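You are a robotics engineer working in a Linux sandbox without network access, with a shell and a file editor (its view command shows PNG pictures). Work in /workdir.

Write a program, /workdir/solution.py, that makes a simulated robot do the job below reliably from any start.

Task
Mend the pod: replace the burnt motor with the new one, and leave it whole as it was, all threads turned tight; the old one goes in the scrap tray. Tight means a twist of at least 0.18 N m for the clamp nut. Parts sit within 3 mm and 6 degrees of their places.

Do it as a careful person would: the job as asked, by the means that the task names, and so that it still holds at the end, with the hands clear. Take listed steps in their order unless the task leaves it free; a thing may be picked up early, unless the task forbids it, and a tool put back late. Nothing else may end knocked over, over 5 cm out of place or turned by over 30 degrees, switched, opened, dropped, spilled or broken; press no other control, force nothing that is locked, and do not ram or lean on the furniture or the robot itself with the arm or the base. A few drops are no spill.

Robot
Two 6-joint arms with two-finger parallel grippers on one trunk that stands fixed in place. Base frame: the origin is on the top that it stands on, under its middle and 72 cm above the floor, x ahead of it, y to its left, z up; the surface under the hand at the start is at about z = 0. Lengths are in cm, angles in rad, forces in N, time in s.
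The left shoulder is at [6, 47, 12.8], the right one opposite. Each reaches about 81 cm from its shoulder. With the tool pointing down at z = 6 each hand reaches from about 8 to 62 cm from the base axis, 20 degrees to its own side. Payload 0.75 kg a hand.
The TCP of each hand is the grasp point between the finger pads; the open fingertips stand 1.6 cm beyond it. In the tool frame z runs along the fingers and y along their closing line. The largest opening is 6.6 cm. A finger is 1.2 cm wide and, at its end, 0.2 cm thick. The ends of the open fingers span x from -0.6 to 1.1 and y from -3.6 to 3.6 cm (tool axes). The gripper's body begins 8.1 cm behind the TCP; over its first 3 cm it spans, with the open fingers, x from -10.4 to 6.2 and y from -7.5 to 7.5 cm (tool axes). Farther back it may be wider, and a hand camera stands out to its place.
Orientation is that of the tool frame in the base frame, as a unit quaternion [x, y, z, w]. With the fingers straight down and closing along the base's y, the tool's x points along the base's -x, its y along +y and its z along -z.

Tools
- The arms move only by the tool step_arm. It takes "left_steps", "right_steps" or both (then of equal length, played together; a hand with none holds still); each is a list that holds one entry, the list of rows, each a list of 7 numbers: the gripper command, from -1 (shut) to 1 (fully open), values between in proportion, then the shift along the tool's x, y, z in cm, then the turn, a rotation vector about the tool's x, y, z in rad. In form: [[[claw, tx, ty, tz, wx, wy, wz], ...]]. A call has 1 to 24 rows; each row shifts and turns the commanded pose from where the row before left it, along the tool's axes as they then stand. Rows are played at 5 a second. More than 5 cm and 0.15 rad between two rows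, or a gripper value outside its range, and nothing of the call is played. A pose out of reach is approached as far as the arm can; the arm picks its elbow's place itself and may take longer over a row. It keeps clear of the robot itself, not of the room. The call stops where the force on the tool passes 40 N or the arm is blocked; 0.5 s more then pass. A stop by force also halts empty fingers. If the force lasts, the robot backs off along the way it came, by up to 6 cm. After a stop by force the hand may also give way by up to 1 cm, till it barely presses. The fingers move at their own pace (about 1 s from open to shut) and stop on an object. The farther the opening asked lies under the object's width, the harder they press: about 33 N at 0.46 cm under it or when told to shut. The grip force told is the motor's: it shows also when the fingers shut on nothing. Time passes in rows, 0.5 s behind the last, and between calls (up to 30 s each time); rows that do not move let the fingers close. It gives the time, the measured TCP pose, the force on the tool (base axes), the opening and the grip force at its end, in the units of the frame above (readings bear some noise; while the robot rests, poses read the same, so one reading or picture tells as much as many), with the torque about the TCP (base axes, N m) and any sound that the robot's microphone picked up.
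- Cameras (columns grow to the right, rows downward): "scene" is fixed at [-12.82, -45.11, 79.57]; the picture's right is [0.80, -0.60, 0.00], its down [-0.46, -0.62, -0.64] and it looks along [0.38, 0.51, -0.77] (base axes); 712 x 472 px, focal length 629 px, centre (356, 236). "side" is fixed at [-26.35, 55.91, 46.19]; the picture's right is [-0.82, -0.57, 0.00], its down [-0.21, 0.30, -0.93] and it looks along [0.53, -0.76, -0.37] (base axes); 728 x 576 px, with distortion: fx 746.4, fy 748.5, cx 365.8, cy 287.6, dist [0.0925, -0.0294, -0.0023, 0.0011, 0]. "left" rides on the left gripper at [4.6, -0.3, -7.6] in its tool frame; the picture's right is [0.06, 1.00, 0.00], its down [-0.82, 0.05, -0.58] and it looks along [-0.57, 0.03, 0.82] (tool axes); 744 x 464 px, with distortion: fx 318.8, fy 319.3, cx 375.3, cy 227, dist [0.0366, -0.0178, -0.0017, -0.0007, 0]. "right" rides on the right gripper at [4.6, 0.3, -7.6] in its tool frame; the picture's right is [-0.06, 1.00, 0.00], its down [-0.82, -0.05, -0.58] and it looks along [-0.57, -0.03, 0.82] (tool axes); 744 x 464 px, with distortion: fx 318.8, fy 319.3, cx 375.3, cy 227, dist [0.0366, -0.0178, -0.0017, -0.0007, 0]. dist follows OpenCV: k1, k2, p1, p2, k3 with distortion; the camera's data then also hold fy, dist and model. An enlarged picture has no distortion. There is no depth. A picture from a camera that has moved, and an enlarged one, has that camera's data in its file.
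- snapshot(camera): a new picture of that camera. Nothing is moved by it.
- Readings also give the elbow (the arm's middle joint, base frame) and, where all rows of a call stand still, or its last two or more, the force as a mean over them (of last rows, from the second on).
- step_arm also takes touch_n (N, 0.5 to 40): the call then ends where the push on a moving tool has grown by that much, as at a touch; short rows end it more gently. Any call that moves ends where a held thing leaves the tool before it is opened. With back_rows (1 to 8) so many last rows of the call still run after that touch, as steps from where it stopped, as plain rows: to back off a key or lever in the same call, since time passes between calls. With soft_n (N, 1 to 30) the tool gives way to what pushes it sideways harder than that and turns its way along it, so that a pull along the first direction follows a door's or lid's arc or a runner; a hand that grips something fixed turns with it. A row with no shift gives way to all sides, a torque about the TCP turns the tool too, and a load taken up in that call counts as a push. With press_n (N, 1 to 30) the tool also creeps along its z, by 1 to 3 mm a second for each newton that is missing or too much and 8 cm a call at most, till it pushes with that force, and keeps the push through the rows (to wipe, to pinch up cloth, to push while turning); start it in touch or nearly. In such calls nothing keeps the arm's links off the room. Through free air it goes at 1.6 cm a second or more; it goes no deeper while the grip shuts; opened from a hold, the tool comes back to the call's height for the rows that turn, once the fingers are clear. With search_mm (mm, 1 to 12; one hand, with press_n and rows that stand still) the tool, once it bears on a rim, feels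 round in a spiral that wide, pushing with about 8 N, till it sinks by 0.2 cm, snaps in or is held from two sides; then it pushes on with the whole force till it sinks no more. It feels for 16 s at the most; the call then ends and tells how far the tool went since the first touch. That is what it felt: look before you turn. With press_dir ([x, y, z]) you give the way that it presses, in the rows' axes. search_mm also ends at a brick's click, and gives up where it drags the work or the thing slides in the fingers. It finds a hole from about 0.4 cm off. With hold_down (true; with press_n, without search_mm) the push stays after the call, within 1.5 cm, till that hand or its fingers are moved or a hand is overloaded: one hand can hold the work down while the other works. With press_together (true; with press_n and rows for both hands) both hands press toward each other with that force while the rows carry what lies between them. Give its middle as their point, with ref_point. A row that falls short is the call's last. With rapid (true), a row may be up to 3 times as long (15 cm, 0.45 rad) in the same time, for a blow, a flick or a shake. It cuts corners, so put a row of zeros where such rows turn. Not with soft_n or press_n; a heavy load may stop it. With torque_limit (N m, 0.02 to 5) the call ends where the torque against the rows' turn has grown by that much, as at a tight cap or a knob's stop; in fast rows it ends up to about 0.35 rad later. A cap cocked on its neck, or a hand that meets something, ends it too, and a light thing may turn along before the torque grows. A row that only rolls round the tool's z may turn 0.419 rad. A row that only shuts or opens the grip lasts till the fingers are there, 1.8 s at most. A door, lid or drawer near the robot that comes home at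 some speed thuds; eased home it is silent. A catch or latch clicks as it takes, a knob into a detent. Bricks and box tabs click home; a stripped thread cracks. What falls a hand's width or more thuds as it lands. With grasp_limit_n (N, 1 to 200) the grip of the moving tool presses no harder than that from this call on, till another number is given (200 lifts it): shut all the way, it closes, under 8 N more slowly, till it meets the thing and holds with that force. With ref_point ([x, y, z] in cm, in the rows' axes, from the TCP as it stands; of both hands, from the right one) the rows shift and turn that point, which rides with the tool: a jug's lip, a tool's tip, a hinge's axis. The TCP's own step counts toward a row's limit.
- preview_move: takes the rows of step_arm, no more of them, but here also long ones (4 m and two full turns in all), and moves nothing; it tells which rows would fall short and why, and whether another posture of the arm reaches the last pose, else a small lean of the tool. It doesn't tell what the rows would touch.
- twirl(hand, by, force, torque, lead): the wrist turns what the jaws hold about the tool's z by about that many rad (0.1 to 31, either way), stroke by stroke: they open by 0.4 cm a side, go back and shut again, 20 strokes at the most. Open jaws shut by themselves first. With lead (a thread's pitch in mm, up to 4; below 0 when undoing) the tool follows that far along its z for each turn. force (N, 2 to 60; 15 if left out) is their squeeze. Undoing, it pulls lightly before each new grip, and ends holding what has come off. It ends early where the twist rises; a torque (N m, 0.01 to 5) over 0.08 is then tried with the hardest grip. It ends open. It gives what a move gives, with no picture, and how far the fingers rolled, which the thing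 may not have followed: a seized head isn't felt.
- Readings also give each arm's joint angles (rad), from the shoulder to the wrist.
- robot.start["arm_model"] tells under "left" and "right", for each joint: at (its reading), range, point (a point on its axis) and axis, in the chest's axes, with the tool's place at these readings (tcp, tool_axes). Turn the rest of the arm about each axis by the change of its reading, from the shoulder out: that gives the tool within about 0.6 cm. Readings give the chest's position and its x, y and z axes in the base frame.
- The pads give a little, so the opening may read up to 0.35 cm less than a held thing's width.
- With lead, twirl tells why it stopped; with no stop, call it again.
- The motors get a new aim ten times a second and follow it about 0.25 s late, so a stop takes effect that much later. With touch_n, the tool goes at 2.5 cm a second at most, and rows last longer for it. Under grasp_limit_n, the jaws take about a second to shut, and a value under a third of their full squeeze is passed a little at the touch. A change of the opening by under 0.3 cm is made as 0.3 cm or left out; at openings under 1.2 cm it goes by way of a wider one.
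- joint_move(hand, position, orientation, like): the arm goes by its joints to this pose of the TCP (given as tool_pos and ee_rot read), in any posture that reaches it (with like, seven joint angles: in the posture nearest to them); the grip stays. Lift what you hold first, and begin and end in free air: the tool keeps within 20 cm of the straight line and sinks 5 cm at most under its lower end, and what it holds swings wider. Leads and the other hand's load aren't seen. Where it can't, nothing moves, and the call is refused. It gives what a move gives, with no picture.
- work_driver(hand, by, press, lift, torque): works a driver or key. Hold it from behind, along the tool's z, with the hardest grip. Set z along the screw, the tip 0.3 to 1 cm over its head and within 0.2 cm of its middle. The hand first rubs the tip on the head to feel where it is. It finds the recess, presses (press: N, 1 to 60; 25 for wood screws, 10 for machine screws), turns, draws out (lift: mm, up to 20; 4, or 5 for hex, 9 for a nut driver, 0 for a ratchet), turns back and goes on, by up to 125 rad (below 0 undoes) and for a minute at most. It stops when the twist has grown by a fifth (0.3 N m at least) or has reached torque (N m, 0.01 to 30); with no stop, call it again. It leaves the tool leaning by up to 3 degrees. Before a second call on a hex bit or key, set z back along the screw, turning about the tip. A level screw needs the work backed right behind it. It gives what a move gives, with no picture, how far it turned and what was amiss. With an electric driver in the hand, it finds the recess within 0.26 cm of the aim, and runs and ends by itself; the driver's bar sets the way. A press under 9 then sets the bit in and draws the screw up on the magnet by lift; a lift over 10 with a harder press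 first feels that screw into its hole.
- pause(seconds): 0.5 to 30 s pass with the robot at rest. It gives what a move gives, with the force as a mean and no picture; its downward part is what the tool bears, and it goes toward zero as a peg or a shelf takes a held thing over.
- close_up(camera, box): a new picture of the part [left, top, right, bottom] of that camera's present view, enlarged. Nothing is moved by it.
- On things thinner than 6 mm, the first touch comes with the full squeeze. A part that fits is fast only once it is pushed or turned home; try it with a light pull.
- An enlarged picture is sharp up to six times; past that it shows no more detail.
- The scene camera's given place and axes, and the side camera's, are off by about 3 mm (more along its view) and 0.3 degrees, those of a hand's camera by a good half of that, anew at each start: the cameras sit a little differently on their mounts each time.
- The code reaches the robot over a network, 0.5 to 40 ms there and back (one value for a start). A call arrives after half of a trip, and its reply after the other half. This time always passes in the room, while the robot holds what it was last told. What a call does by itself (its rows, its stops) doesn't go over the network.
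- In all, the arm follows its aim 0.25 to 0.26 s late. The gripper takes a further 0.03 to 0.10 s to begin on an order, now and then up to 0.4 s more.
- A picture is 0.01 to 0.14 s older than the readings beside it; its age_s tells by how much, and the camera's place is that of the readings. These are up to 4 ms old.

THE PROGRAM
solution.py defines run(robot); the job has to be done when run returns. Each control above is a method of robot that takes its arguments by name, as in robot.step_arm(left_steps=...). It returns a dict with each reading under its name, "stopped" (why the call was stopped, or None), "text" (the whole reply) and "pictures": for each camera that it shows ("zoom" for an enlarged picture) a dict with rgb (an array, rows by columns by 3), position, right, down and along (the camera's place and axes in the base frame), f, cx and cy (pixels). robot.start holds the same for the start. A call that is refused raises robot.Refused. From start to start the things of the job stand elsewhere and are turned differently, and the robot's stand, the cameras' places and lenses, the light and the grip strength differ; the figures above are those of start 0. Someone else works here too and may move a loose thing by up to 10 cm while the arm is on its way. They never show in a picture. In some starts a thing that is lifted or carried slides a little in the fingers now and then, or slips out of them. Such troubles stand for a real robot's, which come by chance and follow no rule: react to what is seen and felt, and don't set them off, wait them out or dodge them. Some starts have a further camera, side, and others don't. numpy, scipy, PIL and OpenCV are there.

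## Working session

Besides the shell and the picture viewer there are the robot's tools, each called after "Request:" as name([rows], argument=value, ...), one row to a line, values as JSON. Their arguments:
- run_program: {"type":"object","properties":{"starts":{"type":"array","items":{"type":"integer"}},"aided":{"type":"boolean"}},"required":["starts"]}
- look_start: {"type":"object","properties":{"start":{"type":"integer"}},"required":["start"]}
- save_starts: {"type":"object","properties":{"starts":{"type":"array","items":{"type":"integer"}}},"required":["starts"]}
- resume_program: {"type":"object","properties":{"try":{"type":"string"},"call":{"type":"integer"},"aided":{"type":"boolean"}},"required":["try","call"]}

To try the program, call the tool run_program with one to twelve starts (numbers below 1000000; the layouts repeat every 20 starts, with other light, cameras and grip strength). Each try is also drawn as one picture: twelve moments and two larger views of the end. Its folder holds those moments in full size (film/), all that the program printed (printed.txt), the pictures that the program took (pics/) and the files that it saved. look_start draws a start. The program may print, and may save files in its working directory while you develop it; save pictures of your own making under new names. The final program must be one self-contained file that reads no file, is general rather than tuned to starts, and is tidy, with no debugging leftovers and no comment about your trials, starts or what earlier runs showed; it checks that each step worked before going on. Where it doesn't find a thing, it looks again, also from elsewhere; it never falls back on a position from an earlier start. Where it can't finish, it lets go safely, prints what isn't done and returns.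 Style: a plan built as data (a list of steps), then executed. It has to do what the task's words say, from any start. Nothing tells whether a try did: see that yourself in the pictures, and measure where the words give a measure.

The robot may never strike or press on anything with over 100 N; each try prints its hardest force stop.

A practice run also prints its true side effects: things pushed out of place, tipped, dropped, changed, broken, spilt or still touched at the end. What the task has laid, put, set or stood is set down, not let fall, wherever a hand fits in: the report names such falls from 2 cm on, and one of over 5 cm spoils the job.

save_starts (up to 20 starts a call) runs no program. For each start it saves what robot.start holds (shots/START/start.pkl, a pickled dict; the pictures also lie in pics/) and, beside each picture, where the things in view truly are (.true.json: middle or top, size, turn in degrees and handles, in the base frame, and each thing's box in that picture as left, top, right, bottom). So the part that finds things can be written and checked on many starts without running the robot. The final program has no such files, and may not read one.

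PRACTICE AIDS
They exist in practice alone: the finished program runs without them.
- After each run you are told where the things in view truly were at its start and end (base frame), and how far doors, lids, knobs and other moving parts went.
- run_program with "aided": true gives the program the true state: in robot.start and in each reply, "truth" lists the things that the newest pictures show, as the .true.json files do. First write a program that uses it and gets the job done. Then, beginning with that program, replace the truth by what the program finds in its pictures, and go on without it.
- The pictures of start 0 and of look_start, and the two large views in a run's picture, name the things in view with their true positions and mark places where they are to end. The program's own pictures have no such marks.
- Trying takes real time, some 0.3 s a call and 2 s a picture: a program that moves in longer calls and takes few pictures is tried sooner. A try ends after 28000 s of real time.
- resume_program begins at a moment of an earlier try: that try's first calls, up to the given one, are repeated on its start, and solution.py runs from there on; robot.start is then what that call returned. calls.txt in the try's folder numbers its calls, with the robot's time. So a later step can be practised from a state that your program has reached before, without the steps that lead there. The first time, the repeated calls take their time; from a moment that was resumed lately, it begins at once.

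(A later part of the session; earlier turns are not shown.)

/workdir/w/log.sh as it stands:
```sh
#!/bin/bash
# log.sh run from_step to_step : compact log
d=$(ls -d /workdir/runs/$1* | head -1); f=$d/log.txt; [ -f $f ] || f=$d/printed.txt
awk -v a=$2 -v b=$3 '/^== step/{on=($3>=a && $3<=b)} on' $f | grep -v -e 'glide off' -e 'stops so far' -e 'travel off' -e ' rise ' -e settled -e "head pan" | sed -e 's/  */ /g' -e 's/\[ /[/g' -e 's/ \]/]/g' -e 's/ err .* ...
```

View /workdir/start0/pics/000_scene.png

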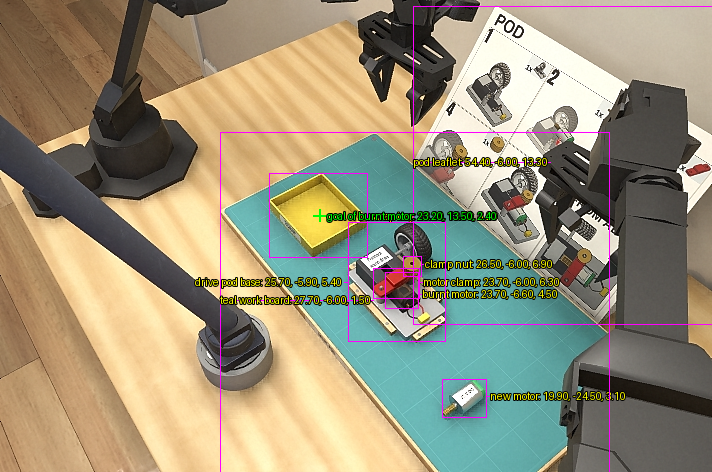

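```bash
cd /workdir && w/log.sh 025_start100 0 10 | head -150
```

```text
== step 0 find the pod, the tray and the new motor (call 0, 0 s, real 0 s)
 spot pod scene p1 ['0.86/177']
 LOCATE pod [0. 0. -0.] -0.29574410574090787 
 spot tray scene p2 ['0.94/81']
 LOCATE tray [-0.6 19.34 -0.03] -1.5501463027127524 true [-0.5 19.5 1.2] yaw 0.0 tilt 0
 spot new motor scene p9 ['0.14/11', '0.19/14', '0.16/11', '0.93/65', '0.30/27', '0.37/19']
 LOCATE new motor [-3.77 -18.55 0.07] 90.03278744896318 true [-3.8 -18.5 1.1] yaw 90.0 tilt 0
== step 1 unscrew the clamp nut (call 9, 0 s, real 21 s)
 look p12 r 0.94/346 tcp [-0.77 -3.02 10.63] yaw 65 w 6.6
 mount right [0.13 -0.08 -0.08 -0. -0. 0.] 0.97 119
 look p14 r 0.95/355 tcp [-0.76 -3.1 10.68] yaw 66 w 6.6
 look p17 r 0.97/181 tcp [2.78 -0.12 9.22] yaw 66 w 3.4
 look p23 r 0.82/265 tcp [2.82 -0.13 7.54] yaw -101 w 3.4
 sight nut 0.84/54 pod [2.76 -0.05 4.09] [-0.18 -0.14 0.] | true [2.8 0. 4.9] yaw 0.0 tilt 0
 stroke [-0.08 -0.08 0.05] [-1.9 -2.5 3.] [0.01 -0.14 -0.04] 2.46
 look p37 r 0.82/247 tcp [2.79 -0.13 6.82] yaw -101 w 3.46
 sight nut 0.76/50 pod [2.78 -0.07 4.13] [-0.3 -0.13 -0.09] | true [2.8 0. 5.] yaw -28.0 tilt 0
 stroke [-0.05 -0.05 0.13] [2.3 4.2 -0.1] [0.05 0.2 -0.01] 2.46
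 look p43 r 0.80/266 tcp [2.74 -0.06 7.05] yaw -100 w 3.46
 sight nut 0.81/52 pod [2.76 -0.07 4.22] [-0.2 -0.07 -0.07] | true [2.8 -0.1 5.1] yaw -55.0 tilt 0
 stroke [-0.01 -0.01 0.15] [2.4 3.9 -1.2] [0.12 0.27 -0.02] 2.49
 look p49 r 0.81/277 tcp [2.75 -0.08 7.04] yaw -100 w 3.49
 sight nut 0.79/50 pod [2.77 -0.05 4.33] [-0.25 0. -0.01] | true [2.8 -0.1 5.2] yaw -84.0 tilt 0
 stroke [0.03 0.06 0.11] [0.9 -1.4 -0.8] [0.03 0.18 -0.03] 2.45
 look p64 r 0.83/297 tcp [2.81 0.15 7.13] yaw -101 w 3.45
 sight nut 0.83/52 pod [2.77 -0.02 4.49] [-0.13 -0.05 -0.07] | true [2.8 0. 5.3] yaw 245.0 tilt 0
 stroke [0.06 0.02 0.06] [-2.5 -4.7 3.9] [-0.15 -0.02 -0.01] 2.45
 look p72 r 0.74/234 tcp [2.93 0.14 6.98] yaw -101 w 3.45
 sight nut 0.80/49 pod [2.8 -0.02 4.57] [-0.26 0.11 -0.03] | true [2.8 0. 5.4] yaw 216.0 tilt 0
 stroke [-0.07 -0.05 0.01] [-2.5 -5.5 4.4] [0.07 -0.03 -0.05] 2.52
 look p78 r 0.82/248 tcp [2.8 0.05 7.03] yaw -101 w 3.42
 sight nut 0.79/49 pod [2.79 0. 4.72] [-0.16 0.08 -0.01] | true [2.8 0.1 5.5] yaw 187.0 tilt 0
 stroke [0.02 0.01 0.16] [-1.3 -3.5 0.] [0.05 -0.05 0.01] 2.48
 look p86 r 0.82/248 tcp [2.83 0.1 7.28] yaw -101 w 3.46
 sight nut 0.84/51 pod [2.77 -0. 4.72] [-0.36 0.09 -0.01] | true [2.8 0.1 5.5] yaw 159.0 tilt 0
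 stroke [0.05 -0.01 -0.03] [0.5 -0.7 2.5] [0.01 -0.04 -0.06] 2.48
 look p96 r 0.79/260 tcp [2.8 -0.01 7.73] yaw -129 w 2.45
 look p97 r 0.80/268 tcp [2.8 -0. 7.74] yaw -129 w 2.45
 sight nut 0.93/57 pod [2.78 -0.01 5.42] [-0.22 1.13 -0.28] | true [2.8 0. 6.2] yaw 130.0 tilt 1
 look p101 r 0.93/140 tcp [2.84 0.08 8.78] yaw 65 w 2.45
 sight nut 0.89/54 pod [2.84 0.07 6.48] [1.2 0.79 -165.09] | true [2.9 0.1 7.2] yaw -36.0 tilt 1
== step 2 put the clamp nut aside (call 101, 157 s, real 137 s)
 look p103 r 0.78/73 tcp [9.95 -5. 3.83] yaw 65 w 2.45
 sight nut 0.96/77 pod [9.96 -4.98 1.44] [0.9 1.51 -163.58] | true [10. -5. 2.3] yaw -36.0 tilt 1
 look p113 r 0.80/43 tcp [9.96 -4.83 2.3] yaw 63 w 3.35
 sight nut 0.98/84 pod [9.92 -4.83 -0.1] [1.37 0.66 -157.94] | true [9.9 -4.8 0.8] yaw -39.0 tilt 0
== step 3 take the clamp off (call 113, 170 s, real 149 s)
 take clamp right
 look p123 r 0.95/303 tcp [0.59 -0.06 8.66] yaw -1 w 2.75
 sight clamp 0.97/114 pod [0.02 -0. 3.59] [-0.01 -0.29 0.11] | true [0. 0. 4.3] yaw 0.0 tilt 0
 look p131 r 0.94/300 tcp [0.38 0.03 8.03] yaw -0 w 2.75
 sight clamp 0.99/119 pod [0.02 -0. 3.6] [0.04 -0.03 0.19] | true [0. 0. 4.3] yaw 0.0 tilt 0
 look p150 r 0.90/47 tcp [7.27 -12.22 3.97] yaw -1 w 1.88
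 sight clamp 0.98/147 pod [6.86 -12.19 1.64] [0.72 0.15 -0.11] | true [6.8 -12.1 2.4] yaw -1.0 tilt 1
 look p160 r 0.82/37 tcp [7.33 -12.42 2.29] yaw -1 w 2.78
 sight clamp 0.95/167 pod [6.95 -12.42 -0.06] [-0.07 -0.15 -0.24] | true [6.9 -12.3 0.7] yaw -1.0 tilt 0
== step 4 lay the burnt motor in the scrap tray (call 160, 224 s, real 187 s)
 take burnt motor right
 look p164 r 0.96/198 tcp [0.22 -1.59 8.49] yaw 90 w 3.58
 look p166 r 0.92/211 tcp [-0.06 -1.91 6.2] yaw 89 w 3.58
 look p186 r 0.00/0 tcp [-0.36 18.04 3.48] yaw 90 w 2.69
 sight tray 1.00/104 pod [-0.72 19.28 -0.05] [0.65 -0.93 -0.76] | true [-0.5 19.5 1.2] yaw 0.0 tilt 0
 look p189 r 0.00/0 tcp [-0.76 17.95 3.68] yaw 90 w 2.69
 sight burnt motor 0.75/114 pod [-0.75 19.11 1.38] [-0.85 -0.54 -0.07] | true [-0.5 19.1 2.5] yaw 1.0 tilt 1
 look p198 r 0.00/0 tcp [-0.73 18.32 2.67] yaw 90 w 3.6
 sight burnt motor 0.83/128 pod [-0.72 19.54 0.36] [0.28 -0.64 0.07] | true [-0.4 19.5 1.5] yaw 1.0 tilt 0
== step 5 fit the new motor (call 198, 272 s, real 219 s)
 take new motor right
 look p208 r 0.91/89 tcp [-2.64 -18.24 6.35] yaw -180 w 3.6
 sight new motor 0.81/63 pod [-3.24 -18.76 0.07] [0.16 0.49 89.84] | true [-3.8 -18.5 1.1] yaw 90.0 tilt 0
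 look p213 r 0.77/20 tcp [-2.08 -18.82 4.71] yaw 180 w 3.6
 sight new motor 0.88/73 pod [-3.25 -18.71 0.02] [0.4 0.13 89.19] | true [-3.8 -18.5 1.1] yaw 90.0 tilt 0
 look p231 r 0.91/171 tcp [-0.22 -1.93 7.18] yaw 90 w 2.69
 sight new motor 0.81/67 pod [-0.22 -0.74 4.91] [-0.88 0.01 0.47] | true [-0.2 -0.6 6.1] yaw 1.0 tilt 3
 look p243 r 0.90/184 tcp [-0.01 -1.79 6.42] yaw 90 w 2.69
 sight new motor 0.76/70 pod [-0.01 -0.63 4.18] [-0.86 0.32 -0.22] | true [0. -0.5 5.3] yaw 1.0 tilt 3
 look p246 r 0.92/196 tcp [0.06 -1.8 4.91] yaw 90 w 2.69
 sight new motor 0.82/75 pod [0.05 -0.6 2.68] [-0.21 0.11 0.05] | true [0.1 -0.6 3.8] yaw 1.0 tilt 2
 look p256 r 0.79/205 tcp [0.06 -1.75 3.57] yaw 90 w 2.69
 sight new motor 0.70/53 pod [0.05 -0.58 1.44] [1.12 0.32 -0.34] | true [0.1 -0.5 2.5] yaw 0.0 tilt 1
 look p258 r 0.77/223 tcp [0.02 -1.73 3.59] yaw 90 w 3.59
 sight new motor 0.76/59 pod [0.04 -0.61 1.46] [0.87 -0.04 -0.26] | true [0.1 -0.5 2.5] yaw 0.0 tilt 0
== step 6 fit the clamp (call 258, 344 s, real 267 s)
 take clamp right
 look p269 r 0.88/49 tcp [7.29 -12.29 4.82] yaw -1 w 2.79
 sight clamp 0.93/139 pod [7.09 -12.29 -0.03] [-0.14 -0.86 -1.] | true [6.9 -12.3 0.7] yaw -1.0 tilt 0
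 look p276 r 0.75/50 tcp [7.46 -12.26 4.3] yaw -1 w 2.79
 sight clamp 0.94/146 pod [7.07 -12.28 -0.04] [-0.2 -0.91 -0.88] | true [6.9 -12.3 0.7] yaw -1.0 tilt 0
 look p296 r 0.92/286 tcp [0.41 -0.11 8.55] yaw 0 w 1.88
 sight clamp 0.92/138 pod [-0.16 -0.14 6.24] [-0.75 1.38 0.73] | true [-0.1 -0.1 7.] yaw 1.0 tilt 1
 look p308 r 0.95/284 tcp [0.45 -0.09 8.48] yaw -0 w 1.88
 sight clamp 0.93/139 pod [-0.07 -0.08 6.14] [-0.4 -0.32 0.1] | true [-0.1 0. 6.9] yaw 0.0 tilt 0
 look p311 r 0.94/280 tcp [0.52 -0.04 8.49] yaw -0 w 1.88
 sight clamp 0.91/135 pod [0.02 -0.02 6.14] [0.18 -0.74 0.08] | true [0. 0. 6.9] yaw 0.0 tilt 1
 look p323 r 0.95/287 tcp [0.51 -0.03 7.86] yaw -1 w 1.88
 sight clamp 0.92/138 pod [-0.02 -0.03 5.52] [-0.61 0.18 0.01] | true [0. 0. 6.3] yaw 0.0 tilt 1
 look p335 r 0.93/282 tcp [0.58 0. 5.89] yaw -1 w 1.88
 sight clamp 0.95/115 pod [0.05 0. 3.56] [-0.32 -0.35 -0.05] | true [0.1 0. 4.3] yaw 0.0 tilt 0
 look p337 r 0.93/279 tcp [0.57 0.06 5.89] yaw -1 w 2.78
 sight clamp 0.95/143 pod [-0. -0. 3.57] [-0.11 -0.18 -0.07] | true [0. 0. 4.3] yaw 0.0 tilt 0
== step 7 screw the clamp nut on (call 337, 424 s, real 312 s)
 take nut right
 look p344 r 0.52/46 tcp [9.91 -4.82 5.01] yaw 22 w 3.38
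 sight nut 0.96/68 pod [10. -4.91 -0.06] [1.14 0.33 -158.6] | true [9.9 -4.8 0.8] yaw -39.0 tilt 0
 look p351 r 0.49/39 tcp [9.94 -4.94 4.66] yaw 21 w 3.38
 sight nut 0.97/71 pod [9.99 -4.92 -0.03] [1.14 0.02 -158.49] | true [9.9 -4.8 0.8] yaw -39.0 tilt 0
 look p370 r 0.78/275 tcp [2.71 -0.11 8.65] yaw -130 w 2.45
 sight nut 0.94/51 pod [2.8 -0.03 6.27] [0.03 -0.88 52.08] | true [2.8 0. 7.1] yaw 170.0 tilt 1
 look p373 r 0.79/275 tcp [2.68 -0.06 9.02] yaw -130 w 2.45
 sight nut 0.90/46 pod [2.73 0.01 6.63] [0.51 -0.05 53.07] | true [2.8 0.1 7.4] yaw 170.0 tilt 1
 look p375 r 0.78/276 tcp [2.73 -0.08 9.04] yaw -130 w 2.45
 sight nut 0.83/45 pod [2.78 -0.02 6.63] [0.66 -0.22 53.76] | true [2.9 0.1 7.4] yaw 170.0 tilt 1
 look p387 r 0.78/276 tcp [2.77 -0.1 8.19] yaw -130 w 2.45
 sight nut 0.89/49 pod [2.81 -0.12 5.76] [-1.49 0.48 53.97] | true [2.9 0. 6.6] yaw 170.0 tilt 1
 look p391 r 0.76/265 tcp [2.76 -0.03 8.45] yaw -130 w 2.45
 sight nut 0.90/52 pod [2.82 0.06 6.05] [1.12 -0.41 53.6] | true [2.9 0.1 6.9] yaw 170.0 tilt 1
 look p393 r 0.78/271 tcp [2.74 -0.09 8.29] yaw -130 w 2.45
 sight nut 0.91/48 pod [2.79 -0.02 5.88] [0.31 -0.37 53.89] | true [2.8 0.1 6.7] yaw 170.0 tilt 1
 look p401 r 0.75/252 tcp [2.72 -0.09 7.14] yaw -130 w 2.45
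 sight nut 0.94/59 pod [2.76 -0.05 4.71] [-0.06 0.38 53.71] | true [2.8 0.1 5.5] yaw 170.0 tilt 0
 look p406 r 0.77/265 tcp [2.78 -0.1 6.88] yaw -130 w 3.35
 sight nut 0.95/60 pod [2.77 -0.04 4.65] [-0.03 0.08 0.11] | true [2.8 0. 5.5] yaw 200.0 tilt 0
 stroke False 2.883 [-0.03 -0.02 -0.02] [-2.4 -4.1 -0.1] [0.11 0. 0.04] 2.5
 look p414 r 0.76/267 tcp [2.84 0.06 7.06] yaw -129 w 3.4
 sight nut 0.92/58 pod [2.78 -0.03 4.58] [-0.17 -0.01 -0.08] | true [2.8 0. 5.4] yaw 229.0 tilt 0
 stroke False 2.882 [-0.04 -0.02 0.01] [-0.6 -0.5 3.] [-0.14 0.07 0.03] 2.54
 look p419 r 0.78/266 tcp [2.8 0.16 6.94] yaw -129 w 3.44
 sight nut 0.94/59 pod [2.77 -0.02 4.45] [-0.34 0.05 0.02] | true [2.8 0. 5.3] yaw 255.0 tilt 0
 stroke False 2.887 [-0.08 -0.07 0.04] [-0.1 -0.9 0.] [0.09 -0.14 0.02] 2.5
 look p426 r 0.73/255 tcp [2.75 -0.08 6.89] yaw -129 w 3.4
 sight nut 0.85/55 pod [2.79 0.02 4.38] [-0.39 0.06 -0.06] | true [2.8 0. 5.2] yaw -72.0 tilt 0
 stroke False 2.875 [-0.04 0.02 -0.09] [-0.3 -2.1 1.9] [0.12 0. 0.07] 2.5
 look p432 r 0.73/254 tcp [2.83 0.03 6.82] yaw -128 w 3.4
 sight nut 0.88/57 pod [2.79 0.01 4.27] [-0.36 0.17 -0.01] | true [2.8 0. 5.1] yaw -43.0 tilt 0
 stroke False 2.875 [-0.02 0.01 -0.15] [-0.3 -2. -0.9] [0.1 -0.01 0.03] 2.54
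 look p441 r 0.74/258 tcp [2.86 -0.04 6.8] yaw -129 w 3.44
 sight nut 0.93/62 pod [2.77 -0.01 4.15] [-0.18 0.21 -0.02] | true [2.8 0. 5.] yaw -14.0 tilt 0
 [443 step_arm] ['stopped in row 13 (right hand): the torque grew by the amount asked; the commanded pose is now the measured one']
 stroke True 0.548 [-0.08 -0.04 -0.14] [2.7 1.9 2.5] [-0.08 0.04 -0.08] 2.52
== step 8 tighten the clamp nut (call 443, 580 s, real 411 s)
 friction [0. -0.04 0.02]
 look p451 r 0.85/249 tcp [2.85 0.05 6.97] yaw 124 w 3.41
 sight nut 0.83/54 pod [2.79 0.04 4.13] [0.23 0.2 -0.03] | true [2.8 0. 4.9] yaw 158.0 tilt 0
 tight -1.009 -0.98 [-3.4 -4.8 -0.4] [0.04 -0.13 0.21] 2.45 true [2.8 0. 4.9] yaw 158.0 tilt 0
 tight -0.99 -0.96 [-0.9 -1.7 0.7] [0. -0.03 0.28] 2.45 true [2.8 0. 4.9] yaw 157.0 tilt 0
 tight -0.974 -0.94 [-2.2 -4.8 1.] [0.06 -0.12 0.26] 2.45 true [2.8 0. 4.9] yaw 156.0 tilt 0
 tight -0.953 -0.92 [-0.5 -2.1 -0.6] [0.04 0.01 0.33] 2.45 true [2.8 0. 4.9] yaw 154.0 tilt 0
 tight -0.932 -0.9 [-1. -2.1 0.1] [-0.05 0.07 0.36] 2.45 true [2.8 0. 4.9] yaw 153.0 tilt 0
 tight -0.913 -0.88 [-1. -5.3 0.] [0.07 0. 0.34] 2.45 true [2.8 0. 4.9] yaw 152.0 tilt 0
 look p461 r 0.87/239 tcp [2.8 0.06 6.96] yaw 118 w 3.45
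```

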